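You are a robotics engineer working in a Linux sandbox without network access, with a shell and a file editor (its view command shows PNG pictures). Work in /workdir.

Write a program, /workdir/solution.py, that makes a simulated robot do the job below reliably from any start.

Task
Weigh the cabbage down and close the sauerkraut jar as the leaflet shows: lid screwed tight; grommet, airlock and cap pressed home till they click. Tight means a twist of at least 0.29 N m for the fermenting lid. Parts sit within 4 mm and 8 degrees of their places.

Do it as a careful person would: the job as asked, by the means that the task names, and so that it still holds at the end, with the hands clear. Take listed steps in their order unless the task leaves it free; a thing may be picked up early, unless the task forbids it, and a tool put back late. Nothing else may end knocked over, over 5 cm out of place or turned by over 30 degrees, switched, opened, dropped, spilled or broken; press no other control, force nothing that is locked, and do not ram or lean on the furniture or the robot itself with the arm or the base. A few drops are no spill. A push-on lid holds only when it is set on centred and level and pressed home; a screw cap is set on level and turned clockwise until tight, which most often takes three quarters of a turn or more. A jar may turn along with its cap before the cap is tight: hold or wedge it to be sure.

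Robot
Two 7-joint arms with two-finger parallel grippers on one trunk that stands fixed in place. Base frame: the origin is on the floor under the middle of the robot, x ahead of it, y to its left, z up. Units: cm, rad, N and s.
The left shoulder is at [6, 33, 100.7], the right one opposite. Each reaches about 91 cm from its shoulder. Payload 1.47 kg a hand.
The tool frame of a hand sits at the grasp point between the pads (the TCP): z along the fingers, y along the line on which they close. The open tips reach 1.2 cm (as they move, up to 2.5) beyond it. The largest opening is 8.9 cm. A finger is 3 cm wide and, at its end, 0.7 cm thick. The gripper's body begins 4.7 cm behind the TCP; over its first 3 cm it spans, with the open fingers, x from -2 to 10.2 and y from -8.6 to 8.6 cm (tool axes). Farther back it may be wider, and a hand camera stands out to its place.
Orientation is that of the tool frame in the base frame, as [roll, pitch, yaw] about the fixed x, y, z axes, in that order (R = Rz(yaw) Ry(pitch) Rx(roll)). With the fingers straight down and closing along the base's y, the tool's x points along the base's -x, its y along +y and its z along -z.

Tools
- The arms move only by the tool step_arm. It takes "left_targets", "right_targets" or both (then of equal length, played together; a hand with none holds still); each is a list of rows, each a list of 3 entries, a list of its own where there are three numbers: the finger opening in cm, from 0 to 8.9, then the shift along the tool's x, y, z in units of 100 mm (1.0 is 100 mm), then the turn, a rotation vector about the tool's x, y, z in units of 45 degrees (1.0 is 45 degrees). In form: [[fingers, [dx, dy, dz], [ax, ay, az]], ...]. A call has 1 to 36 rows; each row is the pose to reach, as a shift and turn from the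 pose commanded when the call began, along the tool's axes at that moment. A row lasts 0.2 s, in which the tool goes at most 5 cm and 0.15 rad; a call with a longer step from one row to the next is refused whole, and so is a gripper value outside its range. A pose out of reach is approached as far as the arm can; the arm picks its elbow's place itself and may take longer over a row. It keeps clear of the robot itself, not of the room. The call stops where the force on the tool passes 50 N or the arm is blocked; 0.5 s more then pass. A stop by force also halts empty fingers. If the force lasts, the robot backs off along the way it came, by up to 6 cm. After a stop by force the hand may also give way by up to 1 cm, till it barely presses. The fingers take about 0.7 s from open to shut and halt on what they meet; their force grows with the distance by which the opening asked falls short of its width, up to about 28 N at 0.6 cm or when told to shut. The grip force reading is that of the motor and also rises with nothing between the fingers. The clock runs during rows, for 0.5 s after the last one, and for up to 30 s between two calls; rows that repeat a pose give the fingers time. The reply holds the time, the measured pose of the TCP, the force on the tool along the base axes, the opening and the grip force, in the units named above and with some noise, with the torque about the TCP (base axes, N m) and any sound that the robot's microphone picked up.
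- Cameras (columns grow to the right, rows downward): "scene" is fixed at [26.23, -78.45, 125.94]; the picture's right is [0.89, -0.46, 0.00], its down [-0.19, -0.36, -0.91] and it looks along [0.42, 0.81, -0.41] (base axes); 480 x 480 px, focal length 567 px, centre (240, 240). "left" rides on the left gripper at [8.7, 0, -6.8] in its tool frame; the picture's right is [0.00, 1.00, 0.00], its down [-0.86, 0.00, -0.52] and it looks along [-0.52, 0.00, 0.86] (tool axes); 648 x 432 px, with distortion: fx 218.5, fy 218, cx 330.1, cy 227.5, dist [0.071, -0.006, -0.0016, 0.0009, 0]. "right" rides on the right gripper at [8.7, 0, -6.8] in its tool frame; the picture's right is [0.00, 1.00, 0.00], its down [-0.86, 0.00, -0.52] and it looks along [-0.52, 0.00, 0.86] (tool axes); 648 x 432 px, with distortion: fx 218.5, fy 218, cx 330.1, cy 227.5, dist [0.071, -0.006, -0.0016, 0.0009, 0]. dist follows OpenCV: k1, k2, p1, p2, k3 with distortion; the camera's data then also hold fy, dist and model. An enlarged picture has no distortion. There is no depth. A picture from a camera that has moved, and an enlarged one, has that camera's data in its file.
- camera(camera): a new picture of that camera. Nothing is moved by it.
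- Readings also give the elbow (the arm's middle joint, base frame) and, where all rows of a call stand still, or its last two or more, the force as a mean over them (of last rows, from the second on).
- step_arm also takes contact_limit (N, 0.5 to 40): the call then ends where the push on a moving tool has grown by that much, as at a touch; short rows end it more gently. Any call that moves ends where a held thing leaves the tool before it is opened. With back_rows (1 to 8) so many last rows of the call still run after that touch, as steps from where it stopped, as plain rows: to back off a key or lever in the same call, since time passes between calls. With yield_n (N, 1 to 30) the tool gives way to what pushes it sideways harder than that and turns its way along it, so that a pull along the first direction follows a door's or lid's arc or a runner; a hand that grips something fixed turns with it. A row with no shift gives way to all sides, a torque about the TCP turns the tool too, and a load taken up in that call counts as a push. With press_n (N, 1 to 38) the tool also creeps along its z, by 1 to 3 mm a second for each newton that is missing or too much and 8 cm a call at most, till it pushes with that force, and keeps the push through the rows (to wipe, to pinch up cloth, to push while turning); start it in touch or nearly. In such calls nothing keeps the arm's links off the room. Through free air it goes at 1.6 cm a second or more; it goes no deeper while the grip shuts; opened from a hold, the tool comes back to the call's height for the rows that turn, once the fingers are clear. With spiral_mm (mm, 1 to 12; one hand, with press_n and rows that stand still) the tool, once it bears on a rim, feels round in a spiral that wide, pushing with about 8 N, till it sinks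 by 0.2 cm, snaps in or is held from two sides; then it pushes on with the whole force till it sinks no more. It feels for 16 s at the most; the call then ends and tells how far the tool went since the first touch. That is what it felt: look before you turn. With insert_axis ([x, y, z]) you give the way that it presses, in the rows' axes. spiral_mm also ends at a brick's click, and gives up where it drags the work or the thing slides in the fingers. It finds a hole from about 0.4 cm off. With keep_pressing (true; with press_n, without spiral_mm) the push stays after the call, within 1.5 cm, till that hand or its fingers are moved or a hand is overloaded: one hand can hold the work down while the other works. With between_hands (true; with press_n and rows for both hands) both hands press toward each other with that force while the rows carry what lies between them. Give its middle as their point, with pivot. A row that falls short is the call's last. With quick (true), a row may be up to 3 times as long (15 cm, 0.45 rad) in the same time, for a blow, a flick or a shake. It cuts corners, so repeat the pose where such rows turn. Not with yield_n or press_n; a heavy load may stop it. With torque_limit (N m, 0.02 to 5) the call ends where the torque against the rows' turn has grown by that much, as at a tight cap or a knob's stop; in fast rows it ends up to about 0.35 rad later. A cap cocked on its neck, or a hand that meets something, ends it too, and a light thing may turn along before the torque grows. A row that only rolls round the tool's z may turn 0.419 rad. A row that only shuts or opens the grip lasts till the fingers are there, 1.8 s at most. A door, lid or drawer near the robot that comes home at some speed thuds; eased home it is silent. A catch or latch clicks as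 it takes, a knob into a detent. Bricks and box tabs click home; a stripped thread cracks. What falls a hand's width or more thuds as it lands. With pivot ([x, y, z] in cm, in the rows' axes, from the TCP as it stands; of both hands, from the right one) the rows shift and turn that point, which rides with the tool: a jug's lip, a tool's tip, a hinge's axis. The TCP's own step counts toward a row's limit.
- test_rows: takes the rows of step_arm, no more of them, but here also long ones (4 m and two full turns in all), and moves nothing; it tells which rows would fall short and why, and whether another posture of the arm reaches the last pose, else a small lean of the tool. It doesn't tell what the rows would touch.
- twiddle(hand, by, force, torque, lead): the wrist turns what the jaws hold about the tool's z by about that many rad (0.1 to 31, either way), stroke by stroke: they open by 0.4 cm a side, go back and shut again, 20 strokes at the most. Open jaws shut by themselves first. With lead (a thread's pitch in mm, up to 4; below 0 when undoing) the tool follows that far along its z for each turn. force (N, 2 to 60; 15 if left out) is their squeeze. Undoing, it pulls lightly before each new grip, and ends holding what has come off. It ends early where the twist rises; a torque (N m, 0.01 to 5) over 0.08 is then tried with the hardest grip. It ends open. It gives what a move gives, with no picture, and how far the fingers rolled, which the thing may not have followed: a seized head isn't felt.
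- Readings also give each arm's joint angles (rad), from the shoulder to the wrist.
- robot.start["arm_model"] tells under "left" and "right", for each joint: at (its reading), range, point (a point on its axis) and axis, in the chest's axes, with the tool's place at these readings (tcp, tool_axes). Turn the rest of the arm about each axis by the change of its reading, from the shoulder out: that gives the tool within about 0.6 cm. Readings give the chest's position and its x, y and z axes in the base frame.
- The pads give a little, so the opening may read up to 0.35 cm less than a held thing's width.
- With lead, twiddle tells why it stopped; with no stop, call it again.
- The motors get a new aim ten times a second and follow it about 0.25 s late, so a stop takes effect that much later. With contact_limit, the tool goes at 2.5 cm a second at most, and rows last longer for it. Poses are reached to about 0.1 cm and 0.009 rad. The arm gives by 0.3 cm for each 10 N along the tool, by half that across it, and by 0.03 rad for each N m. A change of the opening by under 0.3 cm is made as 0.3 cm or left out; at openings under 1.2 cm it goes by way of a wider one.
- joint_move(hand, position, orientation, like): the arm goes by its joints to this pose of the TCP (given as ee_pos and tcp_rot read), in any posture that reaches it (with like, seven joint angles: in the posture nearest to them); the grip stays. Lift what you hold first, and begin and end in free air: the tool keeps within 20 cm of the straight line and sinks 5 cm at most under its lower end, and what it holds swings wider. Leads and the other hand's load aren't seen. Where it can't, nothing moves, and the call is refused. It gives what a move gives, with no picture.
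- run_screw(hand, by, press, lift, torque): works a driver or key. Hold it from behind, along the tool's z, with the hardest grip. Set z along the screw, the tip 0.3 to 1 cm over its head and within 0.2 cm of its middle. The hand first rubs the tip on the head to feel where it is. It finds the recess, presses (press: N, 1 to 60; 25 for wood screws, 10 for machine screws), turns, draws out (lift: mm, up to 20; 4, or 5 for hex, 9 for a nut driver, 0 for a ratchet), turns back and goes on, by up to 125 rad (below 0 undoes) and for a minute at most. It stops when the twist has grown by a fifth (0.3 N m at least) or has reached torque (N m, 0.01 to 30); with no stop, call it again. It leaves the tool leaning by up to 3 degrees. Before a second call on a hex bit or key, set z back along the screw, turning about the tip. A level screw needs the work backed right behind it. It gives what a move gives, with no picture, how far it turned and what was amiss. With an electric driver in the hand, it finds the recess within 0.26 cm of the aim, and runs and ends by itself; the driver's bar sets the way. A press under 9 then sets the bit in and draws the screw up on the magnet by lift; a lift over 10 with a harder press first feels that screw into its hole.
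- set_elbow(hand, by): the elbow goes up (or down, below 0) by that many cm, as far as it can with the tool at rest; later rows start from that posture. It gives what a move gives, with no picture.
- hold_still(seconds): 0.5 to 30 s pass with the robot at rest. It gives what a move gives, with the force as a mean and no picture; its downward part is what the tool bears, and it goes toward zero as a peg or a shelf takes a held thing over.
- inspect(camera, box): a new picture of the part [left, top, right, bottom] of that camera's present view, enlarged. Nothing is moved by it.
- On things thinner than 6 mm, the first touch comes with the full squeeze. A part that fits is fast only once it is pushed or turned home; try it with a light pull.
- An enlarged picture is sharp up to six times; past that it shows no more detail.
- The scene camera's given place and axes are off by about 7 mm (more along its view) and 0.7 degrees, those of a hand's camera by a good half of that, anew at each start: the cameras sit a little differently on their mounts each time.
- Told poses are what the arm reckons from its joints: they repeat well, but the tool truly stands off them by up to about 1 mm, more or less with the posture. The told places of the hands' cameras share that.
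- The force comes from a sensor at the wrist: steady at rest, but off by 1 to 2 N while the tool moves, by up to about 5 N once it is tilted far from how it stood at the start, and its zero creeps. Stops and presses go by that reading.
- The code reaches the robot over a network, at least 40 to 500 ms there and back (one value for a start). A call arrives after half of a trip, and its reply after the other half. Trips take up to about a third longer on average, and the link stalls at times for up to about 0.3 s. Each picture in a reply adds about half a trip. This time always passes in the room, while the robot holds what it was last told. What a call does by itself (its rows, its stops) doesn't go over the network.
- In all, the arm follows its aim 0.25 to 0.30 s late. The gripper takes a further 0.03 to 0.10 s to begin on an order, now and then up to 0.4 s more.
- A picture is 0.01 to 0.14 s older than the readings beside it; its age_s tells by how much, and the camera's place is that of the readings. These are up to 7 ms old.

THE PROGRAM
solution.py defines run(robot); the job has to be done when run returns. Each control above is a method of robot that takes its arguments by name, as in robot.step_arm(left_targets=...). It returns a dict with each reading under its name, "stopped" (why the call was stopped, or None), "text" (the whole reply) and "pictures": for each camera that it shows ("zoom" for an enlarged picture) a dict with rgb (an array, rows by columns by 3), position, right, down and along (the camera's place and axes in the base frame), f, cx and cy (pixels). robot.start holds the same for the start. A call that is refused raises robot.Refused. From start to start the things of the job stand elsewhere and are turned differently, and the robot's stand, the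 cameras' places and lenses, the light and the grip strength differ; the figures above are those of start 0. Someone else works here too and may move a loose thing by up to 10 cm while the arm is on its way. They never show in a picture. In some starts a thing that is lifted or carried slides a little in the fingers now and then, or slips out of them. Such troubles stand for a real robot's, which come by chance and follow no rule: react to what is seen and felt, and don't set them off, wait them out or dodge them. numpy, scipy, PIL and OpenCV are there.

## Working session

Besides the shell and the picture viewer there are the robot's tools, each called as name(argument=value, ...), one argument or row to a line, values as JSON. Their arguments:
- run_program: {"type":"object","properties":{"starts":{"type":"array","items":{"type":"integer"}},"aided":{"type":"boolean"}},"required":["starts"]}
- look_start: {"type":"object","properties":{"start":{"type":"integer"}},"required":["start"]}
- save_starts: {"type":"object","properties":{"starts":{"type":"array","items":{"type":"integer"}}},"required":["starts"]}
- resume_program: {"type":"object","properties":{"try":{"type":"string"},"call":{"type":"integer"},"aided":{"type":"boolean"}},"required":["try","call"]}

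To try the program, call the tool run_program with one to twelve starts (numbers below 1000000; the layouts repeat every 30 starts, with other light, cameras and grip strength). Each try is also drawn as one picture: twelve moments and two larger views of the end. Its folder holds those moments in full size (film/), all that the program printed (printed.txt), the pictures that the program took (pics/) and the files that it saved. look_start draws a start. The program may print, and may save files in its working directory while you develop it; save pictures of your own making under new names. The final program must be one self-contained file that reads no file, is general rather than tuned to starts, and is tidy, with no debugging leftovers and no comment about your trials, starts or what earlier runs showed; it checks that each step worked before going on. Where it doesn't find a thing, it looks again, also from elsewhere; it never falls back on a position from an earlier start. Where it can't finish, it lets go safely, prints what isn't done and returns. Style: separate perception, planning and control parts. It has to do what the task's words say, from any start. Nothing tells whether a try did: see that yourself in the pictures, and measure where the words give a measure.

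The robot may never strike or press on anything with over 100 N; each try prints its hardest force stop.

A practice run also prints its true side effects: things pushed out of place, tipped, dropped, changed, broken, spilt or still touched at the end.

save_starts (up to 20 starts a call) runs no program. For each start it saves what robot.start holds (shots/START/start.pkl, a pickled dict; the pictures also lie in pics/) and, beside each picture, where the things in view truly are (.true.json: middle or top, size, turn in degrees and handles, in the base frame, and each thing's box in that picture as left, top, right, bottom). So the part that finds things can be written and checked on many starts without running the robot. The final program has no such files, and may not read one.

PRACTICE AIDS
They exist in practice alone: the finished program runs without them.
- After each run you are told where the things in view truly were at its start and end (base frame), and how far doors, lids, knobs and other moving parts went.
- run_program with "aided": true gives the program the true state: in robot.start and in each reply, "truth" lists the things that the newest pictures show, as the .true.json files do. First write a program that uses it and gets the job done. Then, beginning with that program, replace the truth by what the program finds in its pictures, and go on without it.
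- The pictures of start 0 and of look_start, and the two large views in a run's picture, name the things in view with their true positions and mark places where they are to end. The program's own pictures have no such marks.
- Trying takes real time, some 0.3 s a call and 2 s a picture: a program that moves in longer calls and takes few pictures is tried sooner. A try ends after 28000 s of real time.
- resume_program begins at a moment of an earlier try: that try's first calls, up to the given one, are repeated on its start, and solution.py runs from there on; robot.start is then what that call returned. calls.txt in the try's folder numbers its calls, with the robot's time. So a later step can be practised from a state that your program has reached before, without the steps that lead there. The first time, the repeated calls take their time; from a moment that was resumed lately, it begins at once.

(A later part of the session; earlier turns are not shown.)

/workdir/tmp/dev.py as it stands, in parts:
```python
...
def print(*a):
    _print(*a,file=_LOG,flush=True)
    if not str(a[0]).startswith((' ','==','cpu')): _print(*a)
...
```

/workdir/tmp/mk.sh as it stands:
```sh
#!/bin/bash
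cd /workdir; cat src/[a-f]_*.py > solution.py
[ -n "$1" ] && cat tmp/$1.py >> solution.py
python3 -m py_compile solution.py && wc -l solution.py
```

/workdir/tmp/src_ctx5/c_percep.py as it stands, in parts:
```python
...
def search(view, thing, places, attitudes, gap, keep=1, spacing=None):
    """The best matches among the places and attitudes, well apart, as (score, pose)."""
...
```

run_program(
  starts=[15,16,17,19],
)

```text
start 15: the program ran to its end; ended at 678 s after 333 calls; force stops 0; side effects: none; picture: runs/046_start15/film.png
truly, at the start (base frame, cm): press disc middle [62.5, 3.5, 76.7], turned -90.0 degrees; half weight middle [62.5, 12.4, 76.5], turned -90.0 degrees; half weight middle [73.0, 12.4, 76.5], turned -90.0 degrees; sealing ring middle [62.5, -7.6, 75.4], turned -90.0 degrees; float bell middle [60.0, -29.0, 76.5], turned -90.0 degrees; fermenting lid middle [62.5, -19.8, 76.6], turned -90.0 degrees; rubber grommet middle [74.0, -25.0, 77.4], turned -90.0 degrees; airlock cup middle [74.0, -30.8, 78.9], turned -90.0 degrees; dust cap middle [66.5, -31.2, 75.6], turned -90.0 degrees
truly, at the end (base frame, cm): press disc middle [81.5, -9.0, 85.3], turned -93.0 degrees; half weight middle [81.5, -7.0, 85.4], turned 88.0 degrees; half weight middle [81.6, -11.1, 85.4], turned -90.0 degrees; sealing ring middle [81.4, -9.0, 87.3], turned -89.0 degrees; float bell middle [81.5, -9.1, 93.1], turned -91.0 degrees; fermenting lid middle [81.5, -9.0, 88.0], turned 172.0 degrees; rubber grommet middle [81.5, -9.0, 89.6], turned -65.0 degrees; airlock cup middle [81.5, -9.0, 92.2], turned -89.0 degrees; dust cap middle [81.5, -9.0, 95.5], turned -90.0 degrees; slate slab middle [73.5, -9.0, 75.7], turned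 -90.0 degrees; sauerkraut jar middle [81.5, -9.0, 81.3], turned -94.0 degrees
The lid is tight; it bore 0.48 N m.
The jar is closed.

start 16: the program ran to its end; ended at 603 s after 325 calls; force stops 0; side effects: none; picture: runs/046_start16/film.png
truly, at the start (base frame, cm): press disc middle [62.5, 3.5, 76.7], turned -90.0 degrees; half weight middle [62.5, 12.4, 76.5], turned -90.0 degrees; half weight middle [73.0, 12.4, 76.5], turned -90.0 degrees; sealing ring middle [62.5, -7.6, 75.4], turned -90.0 degrees; float bell middle [60.0, -29.0, 76.5], turned -90.0 degrees; fermenting lid middle [62.5, -19.8, 76.6], turned -90.0 degrees; rubber grommet middle [74.0, -25.0, 77.4], turned -90.0 degrees; airlock cup middle [74.0, -30.8, 78.9], turned -90.0 degrees; dust cap middle [66.5, -31.2, 75.6], turned -90.0 degrees
truly, at the end (base frame, cm): press disc middle [81.6, -9.0, 85.3], turned -95.0 degrees; half weight middle [81.6, -6.7, 85.4], turned 87.0 degrees; half weight middle [81.2, -11.0, 85.4], turned -96.0 degrees; sealing ring middle [81.5, -9.1, 87.3], turned -88.0 degrees; float bell middle [81.5, -8.9, 93.1], turned -91.0 degrees; fermenting lid middle [81.5, -9.0, 88.0], turned 173.0 degrees; rubber grommet middle [81.5, -9.0, 89.6], turned -59.0 degrees; airlock cup middle [81.5, -9.0, 92.2], turned -90.0 degrees; dust cap middle [81.5, -9.0, 95.5], turned -90.0 degrees; slate slab middle [73.5, -9.0, 75.7], turned -90.0 degrees; sauerkraut jar middle [81.5, -9.0, 81.3], turned -94.0 degrees
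The lid is tight; it bore 0.49 N m.
The dust cap has caught on the rim; lining it up again.
The jar is closed.

start 17: the program ran to its end; ended at 700 s after 328 calls; force stops 0; side effects: none; picture: runs/046_start17/film.png
truly, at the start (base frame, cm): press disc middle [62.5, 3.5, 76.7], turned -90.0 degrees; half weight middle [62.5, 12.4, 76.5], turned -90.0 degrees; half weight middle [73.0, 12.4, 76.5], turned -90.0 degrees; sealing ring middle [62.5, -7.6, 75.4], turned -90.0 degrees; float bell middle [60.0, -29.0, 76.5], turned -90.0 degrees; fermenting lid middle [62.5, -19.8, 76.6], turned -90.0 degrees; rubber grommet middle [74.0, -25.0, 77.4], turned -90.0 degrees; airlock cup middle [74.0, -30.8, 78.9], turned -90.0 degrees; dust cap middle [66.5, -31.2, 75.6], turned -90.0 degrees
truly, at the end (base frame, cm): press disc middle [81.6, -8.9, 85.3], turned -94.0 degrees; half weight middle [81.7, -6.8, 85.4], turned 86.0 degrees; half weight middle [81.5, -11.1, 85.4], turned -92.0 degrees; sealing ring middle [81.4, -9.0, 87.3], turned -90.0 degrees; float bell middle [81.4, -9.0, 93.1], turned -90.0 degrees; fermenting lid middle [81.5, -9.0, 88.0], turned 171.0 degrees; rubber grommet middle [81.5, -9.0, 89.7], turned -58.0 degrees; airlock cup middle [81.5, -9.0, 92.2], turned -85.0 degrees; dust cap middle [81.5, -9.0, 95.5], turned -90.0 degrees; slate slab middle [73.5, -9.0, 75.7], turned -90.0 degrees; sauerkraut jar middle [81.5, -9.0, 81.3], turned -94.0 degrees
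The lid is tight; it bore 0.44 N m.
The jar is closed.

start 19: the program ran to its end; ended at 593 s after 316 calls; force stops 0; side effects: none; picture: runs/046_start19/film.png
truly, at the start (base frame, cm): press disc middle [62.5, 3.5, 76.7], turned -90.0 degrees; half weight middle [62.5, 12.4, 76.5], turned -90.0 degrees; half weight middle [73.0, 12.4, 76.5], turned -90.0 degrees; sealing ring middle [62.5, -7.6, 75.4], turned -90.0 degrees; float bell middle [60.0, -29.0, 76.5], turned -90.0 degrees; fermenting lid middle [62.5, -19.8, 76.6], turned -90.0 degrees; rubber grommet middle [74.0, -25.0, 77.4], turned -90.0 degrees; airlock cup middle [74.0, -30.8, 78.9], turned -90.0 degrees; dust cap middle [66.5, -31.2, 75.6], turned -90.0 degrees
truly, at the end (base frame, cm): press disc middle [81.5, -9.1, 85.3], turned -93.0 degrees; half weight middle [81.7, -6.9, 85.4], turned 86.0 degrees; half weight middle [81.5, -11.3, 85.4], turned -94.0 degrees; sealing ring middle [81.5, -9.1, 87.3], turned -92.0 degrees; float bell middle [81.4, -9.0, 93.1], turned -91.0 degrees; fermenting lid middle [81.5, -9.0, 88.0], turned 172.0 degrees; rubber grommet middle [81.5, -9.0, 89.7], turned -57.0 degrees; airlock cup middle [81.5, -9.0, 92.2], turned -85.0 degrees; dust cap middle [81.5, -9.0, 95.5], turned -90.0 degrees; slate slab middle [73.5, -9.0, 75.7], turned -90.0 degrees; sauerkraut jar middle [81.5, -9.0, 81.3], turned -93.0 degrees
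The lid is tight; it bore 0.49 N m.
The jar is closed.
```

```bash
cd /workdir; cp solution.py tmp/solution_046.py; ls runs/046_start16 runs/046_start16/film | head -40; cat runs/046_start16/printed.txt; sed -n 1,8p runs/046_start16/calls.txt | cut -c1-250; ls start0 start0/pics
```

```text
runs/046_start16:
calls.txt
film
film.png
pics
printed.txt
solution.py

runs/046_start16/film:
00_0s.png
01_53s.png
02_80s.png
03_105s.png
04_137s.png
05_171s.png
06_208s.png
07_258s.png
08_320s.png
09_397s.png
10_494s.png
11_603s.png
The lid is tight; it bore 0.49 N m.
The dust cap has caught on the rim; lining it up again.
The jar is closed.
1 3.6 s step_arm
2 8.0 s joint_move
3 9.1 s step_arm
4 9.2 s camera
5 37.8 s step_arm
6 37.9 s inspect
7 40.7 s step_arm
8 40.8 s inspect
start0:
pics

start0/pics:
000_left.json
000_left.png
000_right.json
000_right.png
000_scene.json
000_scene.png
```

```bash
cd /workdir; grep -h -E "misfit +(weight|ss disc)" runs/03[0-3]*/log.txt runs/040*/log.txt runs/045*/log.txt | sed 's/  */ /g' | cut -c1-150 | tail -60
```

```text
 [45] misfit ss disc [81.51 -9.03 83.51] s 1.00 d [ 0.02 -0.06 -0. ] tilt 0.0 err [ 0.01 0.07 -0.04] Ttilt 0
 [62] misfit weight [ 81.42 -10.77 83.46] s 1.00 d [-0.09 0.09 -0.3 ] tilt 0.0 yaw -92.3 err [-0.09 -0.02 -0.44] Ttilt 0 Tyaw -92.0
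 [109] misfit weight [81.52 -7.09 83.81] s 0.96 d [0.03 0.01 0.05] tilt 0.0 yaw 89.0 err [ 0.02 0.06 -0.09] Ttilt 0 Tyaw 89.0
 [44] misfit ss disc [81.54 -9.01 83.52] s 1.00 d [ 0.07 0.01 -0.02] tilt 0.0 err [-0.06 -0.01 -0.03] Ttilt 0
 [65] misfit weight [ 81.5 -10.87 83.71] s 1.00 d [-0.02 -0.02 -0.08] tilt 0.0 yaw -89.3 err [ 0. -0.02 -0.19] Ttilt 0 Tyaw -89.0
 [104] misfit weight [81.46 -7.11 83.82] s 1.00 d [-0. 0.06 0.03] tilt 0.0 yaw 89.8 err [-0.04 0.04 -0.08] Ttilt 0 Tyaw 90.0
 [106] misfit weight [ 81.51 -10.84 83.68] s 1.00 d [ 0.04 0.09 -0.11] tilt 0.0 yaw -89.1 err [ 0.01 0.01 -0.22] Ttilt 0 Tyaw -89.0
 [108] misfit weight [81.46 -7.12 83.8 ] s 1.00 d [-0. 0.05 0.01] tilt 0.0 yaw 89.8 err [-0.04 0.03 -0.1 ] Ttilt 0 Tyaw 90.0
 [50] misfit ss disc [81.5 -8.91 83.48] s 0.92 d [ 0.03 -0.01 0.02] tilt 0.0 err [ 0. 0.19 -0.07] Ttilt 0
 [72] misfit weight [ 81.5 -10.68 83.75] s 1.00 d [0. 0.08 0.04] tilt 0.0 yaw -88.8 err [ 0.01 0.17 -0.15] Ttilt 0 Tyaw -89.0
 [103] misfit weight [82.11 -6.48 83.74] s 0.35 d [0.61 0.51 0.02] tilt 0.0 yaw 82.8 err [ 0.64 4.77 -0.16] Ttilt 0 Tyaw -89.0
 [49] misfit ss disc [81.46 -8.97 83.39] s 1.00 d [ 0. 0.03 -0.04] tilt 0.0 err [-0.04 0.03 -0.16] Ttilt 0
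 [99] misfit weight [ 81.43 -10.75 83.66] s 0.98 d [-0.09 0.08 -0.02] tilt 0.0 yaw -86.0 err [-0.06 0. -0.24] Ttilt 0 Tyaw -86.0
 [141] misfit weight [81.48 -7.05 83.74] s 1.00 d [0.09 0.02 0.06] tilt 0.0 yaw 90.8 err [-0.03 -0. -0.16] Ttilt 0 Tyaw 91.0
 [143] misfit weight [ 81.46 -10.78 83.62] s 0.96 d [-0.06 0.06 -0.06] tilt 0.0 yaw -86.1 err [-0.03 -0.03 -0.28] Ttilt 0 Tyaw -86.0
 [145] misfit weight [81.48 -7.05 83.71] s 1.00 d [0.1 0.03 0.03] tilt 0.0 yaw 90.9 err [-0.02 0. -0.19] Ttilt 0 Tyaw 91.0
 [47] misfit ss disc [81.56 -9.07 83.31] s 1.00 d [ 0.03 -0.07 -0.08] tilt 0.0 err [ 0.06 0.03 -0.24] Ttilt 0
 [64] misfit weight [ 81.49 -10.89 83.46] s 0.95 d [-0.01 -0.08 -0.18] tilt 0.0 yaw -92.8 err [ 0.08 -0.04 -0.44] Ttilt 0 Tyaw -93.0
 [107] misfit weight [81.62 -7.1 83.67] s 1.00 d [ 0.03 -0.04 0.03] tilt 0.0 yaw 88.1 err [ 0.13 0.05 -0.23] Ttilt 0 Tyaw 88.0
 [109] misfit weight [ 81.49 -10.87 83.41] s 0.93 d [ 0.03 -0.04 -0.23] tilt 0.0 yaw -92.6 err [ 0.08 -0.02 -0.49] Ttilt 0 Tyaw -93.0
 [111] misfit weight [81.63 -7.11 83.69] s 1.00 d [ 0.04 -0.04 0.05] tilt 0.0 yaw 88.0 err [ 0.13 0.04 -0.21] Ttilt 0 Tyaw 88.0
```

```bash
cd /workdir; tmp/mk.sh dev
```

```text
2051 solution.py
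```

run_program(
  starts=[30,31,32,33,34,35,36,37,38,39,40,41],
  aided=true,
)

```text
start 30: the program ran to its end; ended at 572 s after 317 calls; force stops 0; side effects: none; picture: runs/047_start30/film.png
truly, at the start (base frame, cm): press disc middle [62.5, 3.5, 76.7], turned -90.0 degrees; half weight middle [62.5, 12.4, 76.5], turned -90.0 degrees; half weight middle [73.0, 12.4, 76.5], turned -90.0 degrees; sealing ring middle [62.5, -7.6, 75.4], turned -90.0 degrees; float bell middle [60.0, -29.0, 76.5], turned -90.0 degrees; fermenting lid middle [62.5, -19.8, 76.6], turned -90.0 degrees; rubber grommet middle [74.0, -25.0, 77.4], turned -90.0 degrees; airlock cup middle [74.0, -30.8, 78.9], turned -90.0 degrees; dust cap middle [66.5, -31.2, 75.6], turned -90.0 degrees
truly, at the end (base frame, cm): press disc middle [81.7, -9.0, 85.3], turned -93.0 degrees; half weight middle [82.0, -7.0, 85.4], turned 85.0 degrees; half weight middle [81.5, -11.1, 85.4], turned -95.0 degrees; sealing ring middle [81.6, -9.0, 87.3], turned -90.0 degrees; float bell middle [81.5, -9.1, 93.1], turned -91.0 degrees; fermenting lid middle [81.5, -9.0, 88.0], turned 172.0 degrees; rubber grommet middle [81.5, -9.0, 89.6], turned -65.0 degrees; airlock cup middle [81.5, -9.0, 92.2], turned -86.0 degrees; dust cap middle [81.5, -9.0, 95.5], turned -90.0 degrees; slate slab middle [73.5, -9.0, 75.7], turned -90.0 degrees; sauerkraut jar middle [81.5, -9.0, 81.3], turned -94.0 degrees
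The lid is tight; it bore 0.47 N m.
The jar is closed.

start 31: the program ran to its end; ended at 711 s after 358 calls; force stops 0; side effects: none; picture: runs/047_start31/film.png
truly, at the start (base frame, cm): press disc middle [62.5, 3.5, 76.7], turned -90.0 degrees; half weight middle [62.5, 12.4, 76.5], turned -90.0 degrees; half weight middle [73.0, 12.4, 76.5], turned -90.0 degrees; sealing ring middle [62.5, -7.6, 75.4], turned -90.0 degrees; float bell middle [60.0, -29.0, 76.5], turned -90.0 degrees; fermenting lid middle [62.5, -19.8, 76.6], turned -90.0 degrees; rubber grommet middle [74.0, -25.0, 77.4], turned -90.0 degrees; airlock cup middle [74.0, -30.8, 78.9], turned -90.0 degrees; dust cap middle [66.5, -31.2, 75.6], turned -90.0 degrees
truly, at the end (base frame, cm): press disc middle [81.6, -9.0, 85.3], turned -94.0 degrees; half weight middle [81.6, -6.8, 85.4], turned 85.0 degrees; half weight middle [81.4, -11.0, 85.4], turned -93.0 degrees; sealing ring middle [81.5, -9.1, 87.3], turned -93.0 degrees; float bell middle [81.5, -9.1, 93.1], turned -90.0 degrees; fermenting lid middle [81.5, -9.0, 88.0], turned 174.0 degrees; rubber grommet middle [81.5, -9.0, 89.7], turned -56.0 degrees; airlock cup middle [81.5, -9.0, 92.2], turned -89.0 degrees; dust cap middle [81.5, -9.0, 95.5], turned -85.0 degrees; slate slab middle [73.5, -9.0, 75.7], turned -90.0 degrees; sauerkraut jar middle [81.5, -9.0, 81.3], turned -94.0 degrees
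Trying again: the half weight slipped out of the fingers.
The lid is tight; it bore 0.62 N m.
The jar is closed.

start 32: the program ran to its end; ended at 616 s after 349 calls; force stops 0; side effects: none; picture: runs/047_start32/film.png
truly, at the start (base frame, cm): press disc middle [62.5, 3.5, 76.7], turned -90.0 degrees; half weight middle [62.5, 12.4, 76.5], turned -90.0 degrees; half weight middle [73.0, 12.4, 76.5], turned -90.0 degrees; sealing ring middle [62.5, -7.6, 75.4], turned -90.0 degrees; float bell middle [60.0, -29.0, 76.5], turned -90.0 degrees; fermenting lid middle [62.5, -19.8, 76.6], turned -90.0 degrees; rubber grommet middle [74.0, -25.0, 77.4], turned -90.0 degrees; airlock cup middle [74.0, -30.8, 78.9], turned -90.0 degrees; dust cap middle [66.5, -31.2, 75.6], turned -90.0 degrees
truly, at the end (base frame, cm): press disc middle [81.6, -9.0, 85.3], turned -94.0 degrees; half weight middle [81.6, -7.0, 85.4], turned 87.0 degrees; half weight middle [81.5, -11.1, 85.4], turned -94.0 degrees; sealing ring middle [81.5, -9.0, 87.3], turned -91.0 degrees; float bell middle [81.5, -9.1, 93.1], turned -91.0 degrees; fermenting lid middle [81.5, -9.0, 88.0], turned 174.0 degrees; rubber grommet middle [81.5, -9.0, 89.6], turned -64.0 degrees; airlock cup middle [81.5, -9.0, 92.2], turned -89.0 degrees; dust cap middle [81.5, -9.0, 95.5], turned -65.0 degrees; slate slab middle [73.5, -9.0, 75.7], turned -90.0 degrees; sauerkraut jar middle [81.5, -9.0, 81.3], turned -93.0 degrees
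The lid is tight; it bore 0.43 N m.
Trying again: the dust cap slipped out of the fingers.
The jar is closed.

start 33: the program ran to its end; ended at 703 s after 402 calls; force stops 0; side effects: none; picture: runs/047_start33/film.png
truly, at the start (base frame, cm): press disc middle [62.5, 3.5, 76.7], turned -90.0 degrees; half weight middle [62.5, 12.4, 76.5], turned -90.0 degrees; half weight middle [73.0, 12.4, 76.5], turned -90.0 degrees; sealing ring middle [62.5, -7.6, 75.4], turned -90.0 degrees; float bell middle [60.0, -29.0, 76.5], turned -90.0 degrees; fermenting lid middle [62.5, -19.8, 76.6], turned -90.0 degrees; rubber grommet middle [74.0, -25.0, 77.4], turned -90.0 degrees; airlock cup middle [74.0, -30.8, 78.9], turned -90.0 degrees; dust cap middle [66.5, -31.2, 75.6], turned -90.0 degrees
truly, at the end (base frame, cm): press disc middle [81.5, -9.1, 85.3], turned -94.0 degrees; half weight middle [81.7, -6.9, 85.4], turned 84.0 degrees; half weight middle [81.3, -11.3, 85.4], turned -95.0 degrees; sealing ring middle [81.5, -9.1, 87.3], turned -92.0 degrees; float bell middle [81.6, -9.1, 93.1], turned -91.0 degrees; fermenting lid middle [81.5, -9.0, 88.0], turned 172.0 degrees; rubber grommet middle [81.5, -9.0, 89.6], turned -65.0 degrees; airlock cup middle [81.5, -9.0, 92.2], turned -89.0 degrees; dust cap middle [81.5, -9.0, 95.5], turned -90.0 degrees; slate slab middle [73.5, -9.0, 75.7], turned -90.0 degrees; sauerkraut jar middle [81.5, -9.0, 81.3], turned -94.0 degrees
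The sealing ring does not sit right yet.
The sealing ring has caught on the rim; lining it up again.
The sealing ring has caught on the rim; lining it up again.
The sealing ring has caught on the rim; lining it up again.
The sealing ring has caught on the rim; lining it up again.
The sealing ring has caught on the rim; lining it up again.
The sealing ring has caught on the rim; lining it up again.
Trying again: the sealing ring does not go in.
The lid is tight; it bore 0.44 N m.
The jar is closed.

start 34: the program ran to its end; ended at 588 s after 305 calls; force stops 0; side effects: none; picture: runs/047_start34/film.png
truly, at the start (base frame, cm): press disc middle [62.5, 3.5, 76.7], turned -90.0 degrees; half weight middle [62.5, 12.4, 76.5], turned -90.0 degrees; half weight middle [73.0, 12.4, 76.5], turned -90.0 degrees; sealing ring middle [62.5, -7.6, 75.4], turned -90.0 degrees; float bell middle [60.0, -29.0, 76.5], turned -90.0 degrees; fermenting lid middle [62.5, -19.8, 76.6], turned -90.0 degrees; rubber grommet middle [74.0, -25.0, 77.4], turned -90.0 degrees; airlock cup middle [74.0, -30.8, 78.9], turned -90.0 degrees; dust cap middle [66.5, -31.2, 75.6], turned -90.0 degrees; slate slab middle [73.5, -9.0, 75.7], turned -90.0 degrees
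truly, at the end (base frame, cm): press disc middle [81.5, -9.0, 85.3], turned -93.0 degrees; half weight middle [81.6, -6.9, 85.4], turned 88.0 degrees; half weight middle [81.4, -11.0, 85.4], turned -89.0 degrees; sealing ring middle [81.5, -9.0, 87.3], turned -92.0 degrees; float bell middle [81.4, -9.0, 93.1], turned -90.0 degrees; fermenting lid middle [81.5, -9.0, 88.0], turned 172.0 degrees; rubber grommet middle [81.5, -9.0, 89.7], turned -65.0 degrees; airlock cup middle [81.5, -9.0, 92.2], turned -90.0 degrees; dust cap middle [81.5, -9.0, 95.5], turned -90.0 degrees; slate slab middle [73.5, -9.0, 75.7], turned -90.0 degrees; sauerkraut jar middle [81.5, -9.0, 81.3], turned -94.0 degrees
The lid is tight; it bore 0.46 N m.
The jar is closed.

start 35: the program ran to its end; ended at 576 s after 315 calls; force stops 0; side effects: none; picture: runs/047_start35/film.png
truly, at the start (base frame, cm): press disc middle [62.5, 3.5, 76.7], turned -90.0 degrees; half weight middle [62.5, 12.4, 76.5], turned -90.0 degrees; half weight middle [73.0, 12.4, 76.5], turned -90.0 degrees; sealing ring middle [62.5, -7.6, 75.4], turned -90.0 degrees; float bell middle [60.0, -29.0, 76.5], turned -90.0 degrees; fermenting lid middle [62.5, -19.8, 76.6], turned -90.0 degrees; rubber grommet middle [74.0, -25.0, 77.4], turned -90.0 degrees; airlock cup middle [74.0, -30.8, 78.9], turned -90.0 degrees; dust cap middle [66.5, -31.2, 75.6], turned -90.0 degrees
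truly, at the end (base frame, cm): press disc middle [81.4, -8.9, 85.3], turned -93.0 degrees; half weight middle [81.7, -6.8, 85.4], turned 85.0 degrees; half weight middle [81.1, -11.1, 85.4], turned -96.0 degrees; sealing ring middle [81.4, -9.0, 87.3], turned -89.0 degrees; float bell middle [81.4, -9.1, 93.1], turned -90.0 degrees; fermenting lid middle [81.5, -9.0, 88.0], turned 174.0 degrees; rubber grommet middle [81.5, -9.0, 89.7], turned -60.0 degrees; airlock cup middle [81.5, -9.0, 92.2], turned -90.0 degrees; dust cap middle [81.5, -9.0, 95.5], turned -90.0 degrees; slate slab middle [73.5, -9.0, 75.7], turned -90.0 degrees; sauerkraut jar middle [81.5, -9.0, 81.3], turned -94.0 degrees
The lid is tight; it bore 0.50 N m.
The jar is closed.

start 36: the program ran to its end; ended at 240 s after 114 calls; force stops 0; side effects: none; picture: runs/047_start36/film.png
truly, at the start (base frame, cm): press disc middle [62.5, 3.5, 76.7], turned -90.0 degrees; half weight middle [62.5, 12.4, 76.5], turned -90.0 degrees; half weight middle [73.0, 12.4, 76.5], turned -90.0 degrees; sealing ring middle [62.5, -7.6, 75.4], turned -90.0 degrees; float bell middle [60.0, -29.0, 76.5], turned -90.0 degrees; fermenting lid middle [62.5, -19.8, 76.6], turned -90.0 degrees; rubber grommet middle [74.0, -25.0, 77.4], turned -90.0 degrees; airlock cup middle [74.0, -30.8, 78.9], turned -90.0 degrees; dust cap middle [66.5, -31.2, 75.6], turned -90.0 degrees
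truly, at the end (base frame, cm): press disc middle [81.5, -9.3, 85.3], turned -91.0 degrees; half weight middle [81.6, -7.2, 85.4], turned 5.0 degrees; half weight middle [81.5, -11.4, 85.4], turned -90.0 degrees; sealing ring middle [62.5, -7.6, 75.4], turned -90.0 degrees; float bell middle [60.0, -29.0, 76.5], turned -90.0 degrees; fermenting lid middle [62.5, -19.8, 76.6], turned -90.0 degrees; rubber grommet middle [74.0, -25.0, 77.4], turned -90.0 degrees; airlock cup middle [74.0, -30.8, 78.9], turned -90.0 degrees; dust cap middle [66.5, -31.2, 75.6], turned -90.0 degrees; slate slab middle [73.5, -9.0, 75.7], turned -90.0 degrees; sauerkraut jar middle [81.5, -9.1, 81.3], turned -89.0 degrees
Trying again: the half weight slipped out of the fingers.
The half weight does not sit right yet.
Not finished: the half weight has fallen where the hand cannot take it. Not fitted: half weight, sealing ring, lid, grommet, airlock cup, float bell, dust cap.

start 37: the program ran to its end; ended at 654 s after 334 calls; force stops 0; side effects: none; picture: runs/047_start37/film.png
truly, at the start (base frame, cm): press disc middle [62.5, 3.5, 76.7], turned -90.0 degrees; half weight middle [62.5, 12.4, 76.5], turned -90.0 degrees; half weight middle [73.0, 12.4, 76.5], turned -90.0 degrees; sealing ring middle [62.5, -7.6, 75.4], turned -90.0 degrees; float bell middle [60.0, -29.0, 76.5], turned -90.0 degrees; fermenting lid middle [62.5, -19.8, 76.6], turned -90.0 degrees; rubber grommet middle [74.0, -25.0, 77.4], turned -90.0 degrees; airlock cup middle [74.0, -30.8, 78.9], turned -90.0 degrees; dust cap middle [66.5, -31.2, 75.6], turned -90.0 degrees
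truly, at the end (base frame, cm): press disc middle [81.5, -9.0, 85.3], turned -94.0 degrees; half weight middle [81.6, -6.9, 85.4], turned 87.0 degrees; half weight middle [81.5, -11.1, 85.4], turned -91.0 degrees; sealing ring middle [81.5, -9.0, 87.3], turned -93.0 degrees; float bell middle [81.6, -9.0, 93.1], turned -91.0 degrees; fermenting lid middle [81.5, -9.0, 88.0], turned 172.0 degrees; rubber grommet middle [81.5, -9.0, 89.6], turned -55.0 degrees; airlock cup middle [81.5, -9.0, 92.2], turned -85.0 degrees; dust cap middle [81.5, -9.0, 95.5], turned -90.0 degrees; slate slab middle [73.5, -9.0, 75.7], turned -90.0 degrees; sauerkraut jar middle [81.5, -9.0, 81.3], turned -94.0 degrees
The lid is tight; it bore 0.42 N m.
The jar is closed.

start 38: the program ran to its end; ended at 648 s after 327 calls; force stops 0; side effects: none; picture: runs/047_start38/film.png
truly, at the start (base frame, cm): press disc middle [62.5, 3.5, 76.7], turned -90.0 degrees; half weight middle [62.5, 12.4, 76.5], turned -90.0 degrees; half weight middle [73.0, 12.4, 76.5], turned -90.0 degrees; sealing ring middle [62.5, -7.6, 75.4], turned -90.0 degrees; float bell middle [60.0, -29.0, 76.5], turned -90.0 degrees; fermenting lid middle [62.5, -19.8, 76.6], turned -90.0 degrees; rubber grommet middle [74.0, -25.0, 77.4], turned -90.0 degrees; airlock cup middle [74.0, -30.8, 78.9], turned -90.0 degrees; dust cap middle [66.5, -31.2, 75.6], turned -90.0 degrees
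truly, at the end (base frame, cm): press disc middle [81.5, -9.0, 85.3], turned -93.0 degrees; half weight middle [81.5, -6.9, 85.4], turned 86.0 degrees; half weight middle [81.4, -11.1, 85.4], turned -92.0 degrees; sealing ring middle [81.5, -9.0, 87.3], turned -83.0 degrees; fermenting lid middle [81.5, -9.0, 88.0], turned 171.0 degrees; rubber grommet middle [81.5, -9.0, 89.6], turned -56.0 degrees; airlock cup middle [81.5, -9.0, 92.2], turned -90.0 degrees; dust cap middle [81.5, -9.0, 95.5], turned -90.0 degrees; slate slab middle [73.5, -9.0, 75.7], turned -90.0 degrees; sauerkraut jar middle [81.5, -9.0, 81.3], turned -94.0 degrees
The lid is tight; it bore 0.61 N m.
The jar is closed.

start 39: the program ran to its end; ended at 562 s after 316 calls; force stops 0; side effects: none; picture: runs/047_start39/film.png
truly, at the start (base frame, cm): press disc middle [62.5, 3.5, 76.7], turned -90.0 degrees; half weight middle [62.5, 12.4, 76.5], turned -90.0 degrees; half weight middle [73.0, 12.4, 76.5], turned -90.0 degrees; sealing ring middle [62.5, -7.6, 75.4], turned -90.0 degrees; float bell middle [60.0, -29.0, 76.5], turned -90.0 degrees; fermenting lid middle [62.5, -19.8, 76.6], turned -90.0 degrees; rubber grommet middle [74.0, -25.0, 77.4], turned -90.0 degrees; airlock cup middle [74.0, -30.8, 78.9], turned -90.0 degrees; dust cap middle [66.5, -31.2, 75.6], turned -90.0 degrees
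truly, at the end (base frame, cm): press disc middle [81.7, -9.0, 85.3], turned -94.0 degrees; half weight middle [81.6, -6.9, 85.4], turned 87.0 degrees; half weight middle [81.5, -11.1, 85.4], turned -92.0 degrees; sealing ring middle [81.5, -9.1, 87.3], turned -95.0 degrees; float bell middle [81.5, -9.1, 93.1], turned -90.0 degrees; fermenting lid middle [81.5, -9.0, 88.0], turned 171.0 degrees; rubber grommet middle [81.5, -9.0, 89.6], turned -66.0 degrees; airlock cup middle [81.5, -9.0, 92.2], turned -85.0 degrees; dust cap middle [81.5, -9.0, 95.5], turned -90.0 degrees; slate slab middle [73.5, -9.0, 75.7], turned -90.0 degrees; sauerkraut jar middle [81.5, -9.0, 81.3], turned -94.0 degrees
The lid is tight; it bore 0.46 N m.
The jar is closed.

start 40: the program ran to its end; ended at 606 s after 320 calls; force stops 0; side effects: none; picture: runs/047_start40/film.png
truly, at the start (base frame, cm): press disc middle [62.5, 3.5, 76.7], turned -90.0 degrees; half weight middle [62.5, 12.4, 76.5], turned -90.0 degrees; half weight middle [73.0, 12.4, 76.5], turned -90.0 degrees; sealing ring middle [62.5, -7.6, 75.4], turned -90.0 degrees; float bell middle [60.0, -29.0, 76.5], turned -90.0 degrees; fermenting lid middle [62.5, -19.8, 76.6], turned -90.0 degrees; rubber grommet middle [74.0, -25.0, 77.4], turned -90.0 degrees; airlock cup middle [74.0, -30.8, 78.9], turned -90.0 degrees; dust cap middle [66.5, -31.2, 75.6], turned -90.0 degrees
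truly, at the end (base frame, cm): press disc middle [81.5, -9.0, 85.3], turned -94.0 degrees; half weight middle [81.6, -6.9, 85.4], turned 85.0 degrees; half weight middle [81.3, -11.0, 85.4], turned -94.0 degrees; sealing ring middle [81.5, -9.0, 87.3], turned -90.0 degrees; float bell middle [81.5, -9.0, 93.1], turned -91.0 degrees; fermenting lid middle [81.5, -9.0, 88.0], turned 173.0 degrees; rubber grommet middle [81.5, -9.0, 89.7], turned -58.0 degrees; airlock cup middle [81.5, -9.0, 92.2], turned -90.0 degrees; dust cap middle [81.5, -9.0, 95.5], turned -90.0 degrees; slate slab middle [73.5, -9.0, 75.7], turned -90.0 degrees; sauerkraut jar middle [81.5, -9.0, 81.3], turned -94.0 degrees
The lid is tight; it bore 0.46 N m.
The jar is closed.

start 41: the program ran to its end; ended at 744 s after 413 calls; force stops 0; side effects: none; picture: runs/047_start41/film.png
truly, at the start (base frame, cm): press disc middle [62.5, 3.5, 76.7], turned -90.0 degrees; half weight middle [62.5, 12.4, 76.5], turned -90.0 degrees; half weight middle [73.0, 12.4, 76.5], turned -90.0 degrees; sealing ring middle [62.5, -7.6, 75.4], turned -90.0 degrees; float bell middle [60.0, -29.0, 76.5], turned -90.0 degrees; fermenting lid middle [62.5, -19.8, 76.6], turned -90.0 degrees; rubber grommet middle [74.0, -25.0, 77.4], turned -90.0 degrees; airlock cup middle [74.0, -30.8, 78.9], turned -90.0 degrees; dust cap middle [66.5, -31.2, 75.6], turned -90.0 degrees; slate slab middle [73.5, -9.0, 75.7], turned -90.0 degrees; sauerkraut jar middle [81.5, -9.0, 81.3], turned -90.0 degrees
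truly, at the end (base frame, cm): press disc middle [81.5, -8.9, 85.3], turned -94.0 degrees; half weight middle [81.8, -6.9, 85.4], turned 85.0 degrees; half weight middle [81.3, -11.2, 85.4], turned -94.0 degrees; sealing ring middle [81.5, -9.0, 87.3], turned -87.0 degrees; float bell middle [81.5, -9.2, 93.1], turned -91.0 degrees; fermenting lid middle [81.5, -9.0, 88.0], turned 171.0 degrees; rubber grommet middle [81.5, -9.0, 89.7], turned -59.0 degrees; airlock cup middle [81.5, -9.0, 92.2], turned -90.0 degrees; dust cap middle [81.5, -9.0, 95.5], turned -88.0 degrees; slate slab middle [73.5, -9.0, 75.7], turned -90.0 degrees; sauerkraut jar middle [81.5, -9.0, 81.3], turned -94.0 degrees
The sealing ring has caught on the rim; lining it up again.
The sealing ring has caught on the rim; lining it up again.
The sealing ring has caught on the rim; lining it up again.
The sealing ring has caught on the rim; lining it up again.
The sealing ring has caught on the rim; lining it up again.
The sealing ring has caught on the rim; lining it up again.
Trying again: the sealing ring does not go in.
The lid is tight; it bore 0.42 N m.
The jar is closed.
```

```bash
cd /workdir; python3 tmp/an.py 047_start36; sed -n '/== fit half weight/,$p' runs/047_start36/log.txt | sed 's/  */ /g' | cut -c1-190 | tail -22
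```

```text
##### 047_start36
 [98] ['stopped in row 5 (right hand): the held thing left the tool'] z 94.23
Trying again: the half weight slipped out of the fingers.
 [101] misfit weight [81.3 -7.53 83.91] s 0.52 d [-0.2 -0.37 0.16] tilt 0.0 yaw 95.4 err [-0.32 -0.08 0.01] Ttilt 90 Tyaw 5.0
The half weight does not sit right yet.
Not finished: the half weight has fallen where the hand cannot take it. Not fitted: half weight, sealing ring, lid, grommet, airlock cup, float bell, dust cap.
  Tz  | snaps []
 [57] measure_bas jar [81.56 -9.01 74.9 ] s 0.90 d [ 0.06 0.01 -0.01] tilt 0.0 err [ 0.06 -0.01 -0.1 ] Ttilt 0
 [64] lower left 0.09 foot [ 81.62 -10.9 84.12]
 [68] misfit weight [ 81.53 -10.89 83.71] s 1.00 d [-0.03 0. -0.04] tilt 0.0 yaw -91.6 err [ 0.03 -0.04 -0.19] Ttilt 0 Tyaw -91.0
== fit half weight t 156.2 call 68
 [71] measure weight [62.54 12.67 75.05] s 1.00 d [0.03 0.01 0.13] tilt 0.0 yaw -90.1 err [0.04 0.02 0.05] Ttilt 0 Tyaw -90.0
 [75] pick_up weight [62.55 12.68 74.99] s 0.99 d [0.01 0.01 0.07] tilt 0.0 yaw -90.1 err [ 0.05 0.03 -0.01] Ttilt 0 Tyaw -90.0
 [77] pick_up h -10->100 lean 22 goal [62.07 11.19 74.92] merit 10.2 w 1.27 f 21.8 q [-0.02 -0.39 0.85]
 [79] HELD weight [62.02 11.34 76.88] s 1.00 d [-0.05 0.04 0. ] tilt 0.2 yaw 19.7 err [ 0.06 0.02 -0.12] Ttilt 0 Tyaw 19.0
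 [82] ['stopped in row 7 (right hand): CONTACT'] z 79.87
 [84] lower left 0.60 foot [62.08 11.15 74.91]
 [89] measure weight [62.07 11.11 75.06] s 1.00 d [ 0.02 -0. 0.14] tilt 0.0 yaw 19.3 err [0. 0.09 0.06] Ttilt 0 Tyaw 19.0
 [93] pick_up weight [62.14 11.07 74.95] s 1.00 d [ 0.07 -0.04 0.03] tilt 0.0 yaw 19.3 err [ 0.08 0.05 -0.05] Ttilt 0 Tyaw 19.0
 [95] pick_up h -11->60 lean 38 goal [81.56 -7.13 83.75] merit 3.5 w 1.27 f 21.8 q [-0.53 -0.36 0.54]
 [97] HELD weight [ 80.67 -10.72 89.44] s 0.86 d [ 0.01 0.01 -0.03] tilt 0.2 yaw 88.4 err [-0.03 0.03 0.13] Ttilt 1 Tyaw 88.0
 [97] measure_bas jar [81.5 -9.04 74.9 ] s 0.74 d [-0.06 -0.03 -0. ] tilt 0.0 err [-0. 0.06 -0.1 ] Ttilt 0
 [98] ['stopped in row 5 (right hand): the held thing left the tool'] z 94.23
Trying again: the half weight slipped out of the fingers.
 [101] misfit weight [81.3 -7.53 83.91] s 0.52 d [-0.2 -0.37 0.16] tilt 0.0 yaw 95.4 err [-0.32 -0.08 0.01] Ttilt 90 Tyaw 5.0
The half weight does not sit right yet.
 [113] STUDY half weight mid [81.53 -7.19 85.61] tilt 89.7 az 95 score 0.69 open 0.00 err [-0.02 0.02 -0.04] Ttilt 90 Tyaw 5.0
Not finished: the half weight has fallen where the hand cannot take it. Not fitted: half weight, sealing ring, lid, grommet, airlock cup, float bell, dust cap.
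cpu 35 s
```

```bash
cd /workdir; for s in 41 33; do echo "#### $s"; sed -n '/== fit sealing/,/== fit lid/p' runs/047_start$s/log.txt | grep -v CONTACT | sed 's/  */ /g' | cut -c1-150 | awk 'NR<=15 || /pick_up|misfit/'; done; echo; for s in 30 38; do echo "### $s"; grep -E "misfit +(weight|ss disc|at bell)|read_label" runs/047_start$s/log.txt | sed 's/  */ /g' | cut -c1-150; done
```

```text
#### 41
== fit sealing ring t 229.9 call 112
 [115] measure ng ring [62.58 -7.58 74.75] s 1.00 d [ 0.01 0.01 -0.13] tilt 0.0 err [ 0.08 0.02 -0.2 ] Ttilt 0
 [118] pick_up ng ring [62.58 -7.57 74.74] s 0.99 d [-0.01 0.01 -0.14] tilt 0.0 err [ 0.08 0.03 -0.21] Ttilt 0
 [120] pick_up h 20->20 lean 31 goal [81.61 -9.11 86.62] merit 4.6 w 0.88 f 14.3 q [ 0.01 -0.69 0.07]
 [122] HELD ng ring [ 79.62 -13.95 89.17] s 1.00 d [ 0.19 0.1 -0.02] tilt 0.4 err [ 0.12 0.05 -0.18] Ttilt 2
 [122] measure_bas jar [81.37 -9.44 74.71] s 0.47 d [-0.24 -0.33 -0. ] tilt 0.0 err [-0.13 -0.34 -0.29] Ttilt 0
 [129] lower left 1.38 foot [81.36 -9.43 87.41]
The sealing ring has caught on the rim; lining it up again.
 [132] HELD ng ring [ 79.33 -14.28 89.11] s 0.99 d [ 0.03 0.01 -0. ] tilt 0.2 err [ 0.14 0.02 -0.24] Ttilt 1
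 [132] measure_bas jar [81.33 -9.5 74.71] s 0.47 d [-0.04 -0.06 -0. ] tilt 0.0 err [-0.17 -0.4 -0.29] Ttilt 0
 [138] lower left 1.38 foot [81.31 -9.49 87.41]
The sealing ring has caught on the rim; lining it up again.
 [141] HELD ng ring [ 79.27 -14.41 89.1 ] s 0.99 d [-0.02 -0.02 0.02] tilt 0.1 err [ 0.07 -0.01 -0.25] Ttilt 2
 [141] measure_bas jar [81.32 -9.54 74.71] s 0.44 d [-0.01 -0.04 -0. ] tilt 0.0 err [-0.18 -0.44 -0.29] Ttilt 0
 [148] lower left 1.39 foot [81.2 -9.57 87.43]
 [204] pick_up ng ring [62.96 -7.48 74.78] s 0.94 d [ 0.05 -0.03 -0.11] tilt 0.0 err [ 0.16 0.02 -0.17] Ttilt 0
 [206] pick_up h 20->20 lean 31 goal [81.34 -9.55 86.62] merit 4.6 w 0.88 f 19.2 q [ 0.07 -0.51 0.02]
 [217] misfit ng ring [81.59 -9.15 86.61] s 0.88 d [-0.01 -0.06 -0.01] tilt 0.0 err [ 0.09 0.05 -0.24] Ttilt 0
#### 33
== fit sealing ring t 235.4 call 116
 [119] measure ng ring [62.41 -7.69 74.71] s 1.00 d [ 0.01 0.01 -0.06] tilt 0.0 err [-0.09 -0.09 -0.24] Ttilt 0
 [122] pick_up ng ring [62.47 -7.75 74.74] s 1.00 d [ 0.07 -0.07 -0.03] tilt 0.0 err [-0.03 -0.15 -0.21] Ttilt 0
 [124] pick_up h 20->20 lean 31 goal [81.45 -9.09 86.57] merit 4.6 w 0.91 f 18.6 q [-0.12 -0.37 0.01]
 [126] HELD ng ring [ 79.73 -13.73 89.1 ] s 0.97 d [ 0.09 0.03 -0.01] tilt 0.0 err [-0.07 -0.03 -0.35] Ttilt 0
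 [126] measure_bas jar [81.34 -9.39 74.67] s 0.45 d [-0.11 -0.29 0. ] tilt 0.0 err [-0.16 -0.29 -0.33] Ttilt 0
 [133] lower left 1.16 foot [81.35 -9.36 87.13]
 [137] misfit ng ring [81.31 -9.4 86.95] s 0.98 d [-0.02 -0.01 0.38] tilt 0.0 err [-0.09 -0.1 -0.4 ] Ttilt 6
The sealing ring does not sit right yet.
 [142] pick_up ng ring [81.39 -9.3 86.91] s 0.65 d [ 0.07 0.1 -0.03] tilt 0.0 err [-0.01 0. -0.44] Ttilt 6
 [144] pick_up h 20->20 lean 31 goal [81.34 -9.39 86.57] merit 3.6 w 0.88 f 18.5 q [ 0.14 -0.16 0.62]
 [146] HELD ng ring [ 79.66 -14.1 89.43] s 0.90 d [ 0. -0. 0.32] tilt 1.6 err [-0.03 -0.09 -0.12] Ttilt 5
 [146] measure_bas jar [81.41 -9.45 74.67] s 0.39 d [ 0.07 -0.06 0. ] tilt 0.0 err [-0.09 -0.35 -0.33] Ttilt 0
 [150] lower left 1.38 foot [81.42 -9.42 87.38]
The sealing ring has caught on the rim; lining it up again.
 [214] misfit ng ring [81.43 -9.22 86.55] s 0.75 d [-0.04 0.23 -0.02] tilt 0.0 err [-0.07 -0.02 -0.3 ] Ttilt 0

### 30
 [28] read_label (array([81.57, -8.99, 74.81]), np.float64(179.0), 1732)
 [51] misfit ss disc [81.56 -9.06 83.42] s 1.00 d [ 0. -0.05 0. ] tilt 0.0 err [ 0.06 0.04 -0.13] Ttilt 0
 [69] misfit weight [ 81.55 -10.78 83.62] s 1.00 d [-0.01 0.07 -0.04] tilt 0.0 yaw -91.0 err [ 0.04 -0.03 -0.28] Ttilt 0 Tyaw -91.0
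 [104] misfit weight [81.72 -7.17 83.71] s 0.96 d [ 0.13 -0.03 0.05] tilt 0.0 yaw 89.3 err [ 0.02 0.08 -0.19] Ttilt 0 Tyaw 89.0
 [106] misfit weight [ 81.56 -10.85 83.61] s 1.00 d [ 0.03 0.05 -0.06] tilt 0.0 yaw -90.9 err [ 0.05 -0. -0.29] Ttilt 0 Tyaw -91.0
 [108] misfit weight [81.72 -7.17 83.71] s 0.95 d [ 0.13 -0.03 0.05] tilt 0.0 yaw 89.2 err [ 0.03 0.08 -0.19] Ttilt 0 Tyaw 89.0
 [284] misfit at bell [81.58 -9.02 91.63] s 1.00 d [-0. -0.03 0.17] tilt 0.0 err [0.08 0.08 0.03] Ttilt 0
### 38
 [28] read_label (array([81.58, -9.03, 75.18]), np.float64(180.0), 1749)
 [47] misfit ss disc [81.59 -8.99 83.78] s 0.90 d [0.03 0.02 0. ] tilt 0.0 err [0.09 0.01 0.23] Ttilt 0
 [64] misfit weight [ 81.55 -10.93 83.95] s 1.00 d [-0. -0.02 -0.08] tilt 0.0 yaw -88.7 err [0.06 0.02 0.05] Ttilt 0 Tyaw -89.0
 [101] misfit weight [81.47 -7.12 84.03] s 1.00 d [-0.04 0.05 0. ] tilt 0.0 yaw 89.3 err [0.07 0.03 0.13] Ttilt 0 Tyaw 89.0
 [103] misfit weight [ 81.58 -10.91 83.91] s 1.00 d [ 0.08 0.03 -0.11] tilt 0.0 yaw -88.6 err [0.09 0.04 0.01] Ttilt 0 Tyaw -89.0
 [105] misfit weight [81.48 -7.12 84.03] s 1.00 d [-0.03 0.06 -0. ] tilt 0.0 yaw 89.3 err [0.08 0.03 0.13] Ttilt 0 Tyaw 89.0
 [293] misfit at bell [81.6 -9.03 92.07] s 1.00 d [ 0.05 -0.01 0.24] tilt 0.0 err [ 0.1 -0.03 0.47] Ttilt 0
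```

```bash
cd /workdir; cat tmp/vw.py; python3 - <<'E'
import glob,re,numpy as np,collections
S=collections.defaultdict(list)
for f in glob.glob('runs/04[57]*/log.txt'):
    part=None
    for l in open(f):
        if l.startswith('== fit'): part=l[7:].split(' t ')[0]
        m=re.search(r'measure_bas .*? s (\S+) d \[(.*?)\].*err \[(.*?)\]',l)
        if m: S[part].append([float(m[1]),np.hypot(*np.array(m[2].split(),float)[:2]),np.hypot(*np.array(m[3].split(),float)[:2])])
for k,v in S.items():
    v=np.array(v); print(k,len(v),'support',np.quantile(v[:,0],[0,.2,.5,1]).round(2),'move',np.quantile(v[:,1],[.5,.9,1]).round(2),'err',np.quantile(v[:,2],[.5,.9,1]).round(2))
E
grep -B1 -H "slipped" runs/0[234]*/log.txt | grep -v "^--" | sed 's/  */ /g; s/runs.//; s/.log.txt//' | grep -v "04[1-4]_" | paste - - | sed 's/stopped in//; s/(right hand): the held thing//; s/Trying again: the//; s/out of the fingers//' | cut -c1-150
```

```text
"""rebuild the program's views of a run; overlay outlines"""
import pickle,glob,sys,os
from PIL import Image
exec(''.join(open(f'/workdir/src/{f}.py').read() for f in ('a_base','b_parts','c_percep','d_plan')))
np.set_printoptions(precision=2,suppress=True,linewidth=170)
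TH={t.name:t for t in (JAR,DISC,WEIGHT,RING,LID,GROMMET,CUP,BELL,CAP)}
NAMES={'jar':'sauerkraut jar','lid':'fermenting lid','grommet':'rubber grommet'}
class _A: pass
def views(run):
    d=glob.glob(f'/workdir/runs/{run}*')[0] if not os.path.isdir(f'/workdir/runs/{run}') else f'/workdir/runs/{run}'
    V=pickle.load(open(d+'/views.pkl','rb')); P=[p for p in sorted(glob.glob(d+'/pics/*.png'),key=lambda p:int(os.path.basename(p).split('_')[0])) if not os.path.basename(p).startswith('000')]
    P=P[len(P)-len(V):]
    assert len(P)==len(V),(len(P),len(V))
    for v,p in zip(V,P): v['file']=p
    return {v['n']:v for v in V}
def view(v):
    e=Eye.__new__(Eye); e.arm=_A(); e.arm.pose=Pose(*v['tool']); e.arm.width=v['width']
    pic=dict(v['meta'],rgb=np.array(Image.open(v['file']).convert('RGB')))
    cam=Pose(*v['cam']); e.error=Pose(np.zeros(3)); e.told=e.arm.pose.inverse()@cam
    pic.update(position=cam.place,right=cam.axes[:,0],down=cam.axes[:,1],along=cam.axes[:,2])
    return e._view(pic)
def truth(v,thing,near=None):
    c=[t for t in v['truth'] or [] if t['name']==NAMES.get(thing.name,thing.name)]
    if not c: return None
    near=v['tool'][0] if near is None else near
    t=min(c,key=lambda t:np.linalg.norm(np.array(t['centre'])-near))
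    R=turn(UP*t['yaw']*DEG)
    return Pose(np.array(t['centre'])-R@[.25 if thing is WEIGHT else 0,0,thing.height/2],R)
def draw(w,thing,poses,crop=None,size=420):
    img=np.clip(w.rgb-12,0,255).astype(np.uint8)
    px=w.project(poses[0].carry(np.concatenate([arc(thing.radius+(crop or 1.0),16)[0]+UP*z for z in (0,thing.height)])))
    c=(px.min(0)+px.max(0))/2; h=np.ptp(px,axis=0).max()/2; k=size/(2*h)
    M=np.array([[k,0,-(c[0]-h)*k],[0,k,-(c[1]-h)*k]]); M2=M.copy(); M2[:,2]+=0.5*k-0.5
    img=cv2.warpAffine(img,M2,(size,size),flags=cv2.INTER_CUBIC)
    for pose,col in zip(poses,[(0,255,0),(255,0,0),(0,255,255)]):
        for wall in thing.walls:
            pts=wall.outline(pose.place[None],pose.axes,w.camera.place)[0]; hid=w.hides(pts[0])
            for p,hd in zip(w.project(pts[0]),hid):
                q=(M@[*p,1]-0.5)*16; cv2.circle(img,(int(q[0]),int(q[1])),10 if hd else 20,(255,255,0) if hd else col,-1,cv2.LINE_AA,4)
    return img
def sheet(imgs,out,cols=3):
    imgs=list(imgs)
    while len(imgs)%cols: imgs.append(np.zeros_like(imgs[0]))
    Image.fromarray(np.vstack([np.hstack(imgs[k:k+cols]) for k in range(0,len(imgs),cols)])).save(out)
press disc 14 support [0.76 0.77 0.79 0.8 ] move [0.03 0.05 0.06] err [0.06 0.09 0.12]
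half weight 28 support [0.68 0.74 0.88 0.93] move [0.04 0.07 0.08] err [0.06 0.1  0.11]
sealing ring 25 support [0.39 0.43 0.47 0.87] move [0.04 0.25 0.53] err [0.33 0.47 0.49]
lid 13 support [0.46 0.47 0.5  0.54] move [0.02 0.04 0.04] err [0.06 0.1  0.11]
grommet 13 support [0.85 0.9  0.92 0.97] move [0.02 0.04 0.05] err [0.07 0.11 0.11]
airlock cup 13 support [0.83 0.97 1.   1.  ] move [0.03 0.06 0.06] err [0.06 0.1  0.11]
float bell 13 support [1. 1. 1. 1.] move [0.03 0.04 0.04] err [0.05 0.1  0.11]
dust cap 13 support [0.9  0.99 1.   1.  ] move [0.02 0.03 0.04] err [0.05 0.11 0.11]
030_start4- [134] [' row 4  left the tool'] z 87.97	030_start4: sealing ring slipped .
030_start9- [110] [' row 4  left the tool'] z 81.09	030_start9: sealing ring slipped .
032_start10- [276] [' row 4  left the tool'] z 93.47	032_start10: sealing ring slipped .
033_start18- [38] [' row 8  left the tool'] z 93.32	033_start18: press disc slipped .
033_start3- [89] [' row 6  left the tool'] z 85.09	033_start3: half weight slipped .
033_start3- [234] pick_up ock cup [ 73.12 -30.83 75.19] s 0.94 d [-0.01 -0.01 0.01] tilt 0.0 err [ 0.02 0.07 -0.06] Ttilt 0	033_start3: airlock cup sl
040_start10- [41] [' row 10  left the tool'] z 91.77	040_start10: press disc slipped .
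040_start18- [100] ['heard: thud', ' row 15  left the tool'] z 94.23	040_start18: half weight slipped .
045_start12- [55] pick_up weight [72.97 12.68 74.79] s 1.00 d [-0. 0.02 -0.04] tilt 0.0 yaw -90.1 err [-0.03 0.03 -0.21] Ttilt 0 Tyaw -90.0	045_start1
047_start31- [95] [' row 11  left the tool'] z 94.32	047_start31: half weight slipped .
047_start32- [306] [' row 4  left the tool'] z 80.81	047_start32: dust cap slipped .
047_start36- [98] [' row 5  left the tool'] z 94.23	047_start36: half weight slipped .
```

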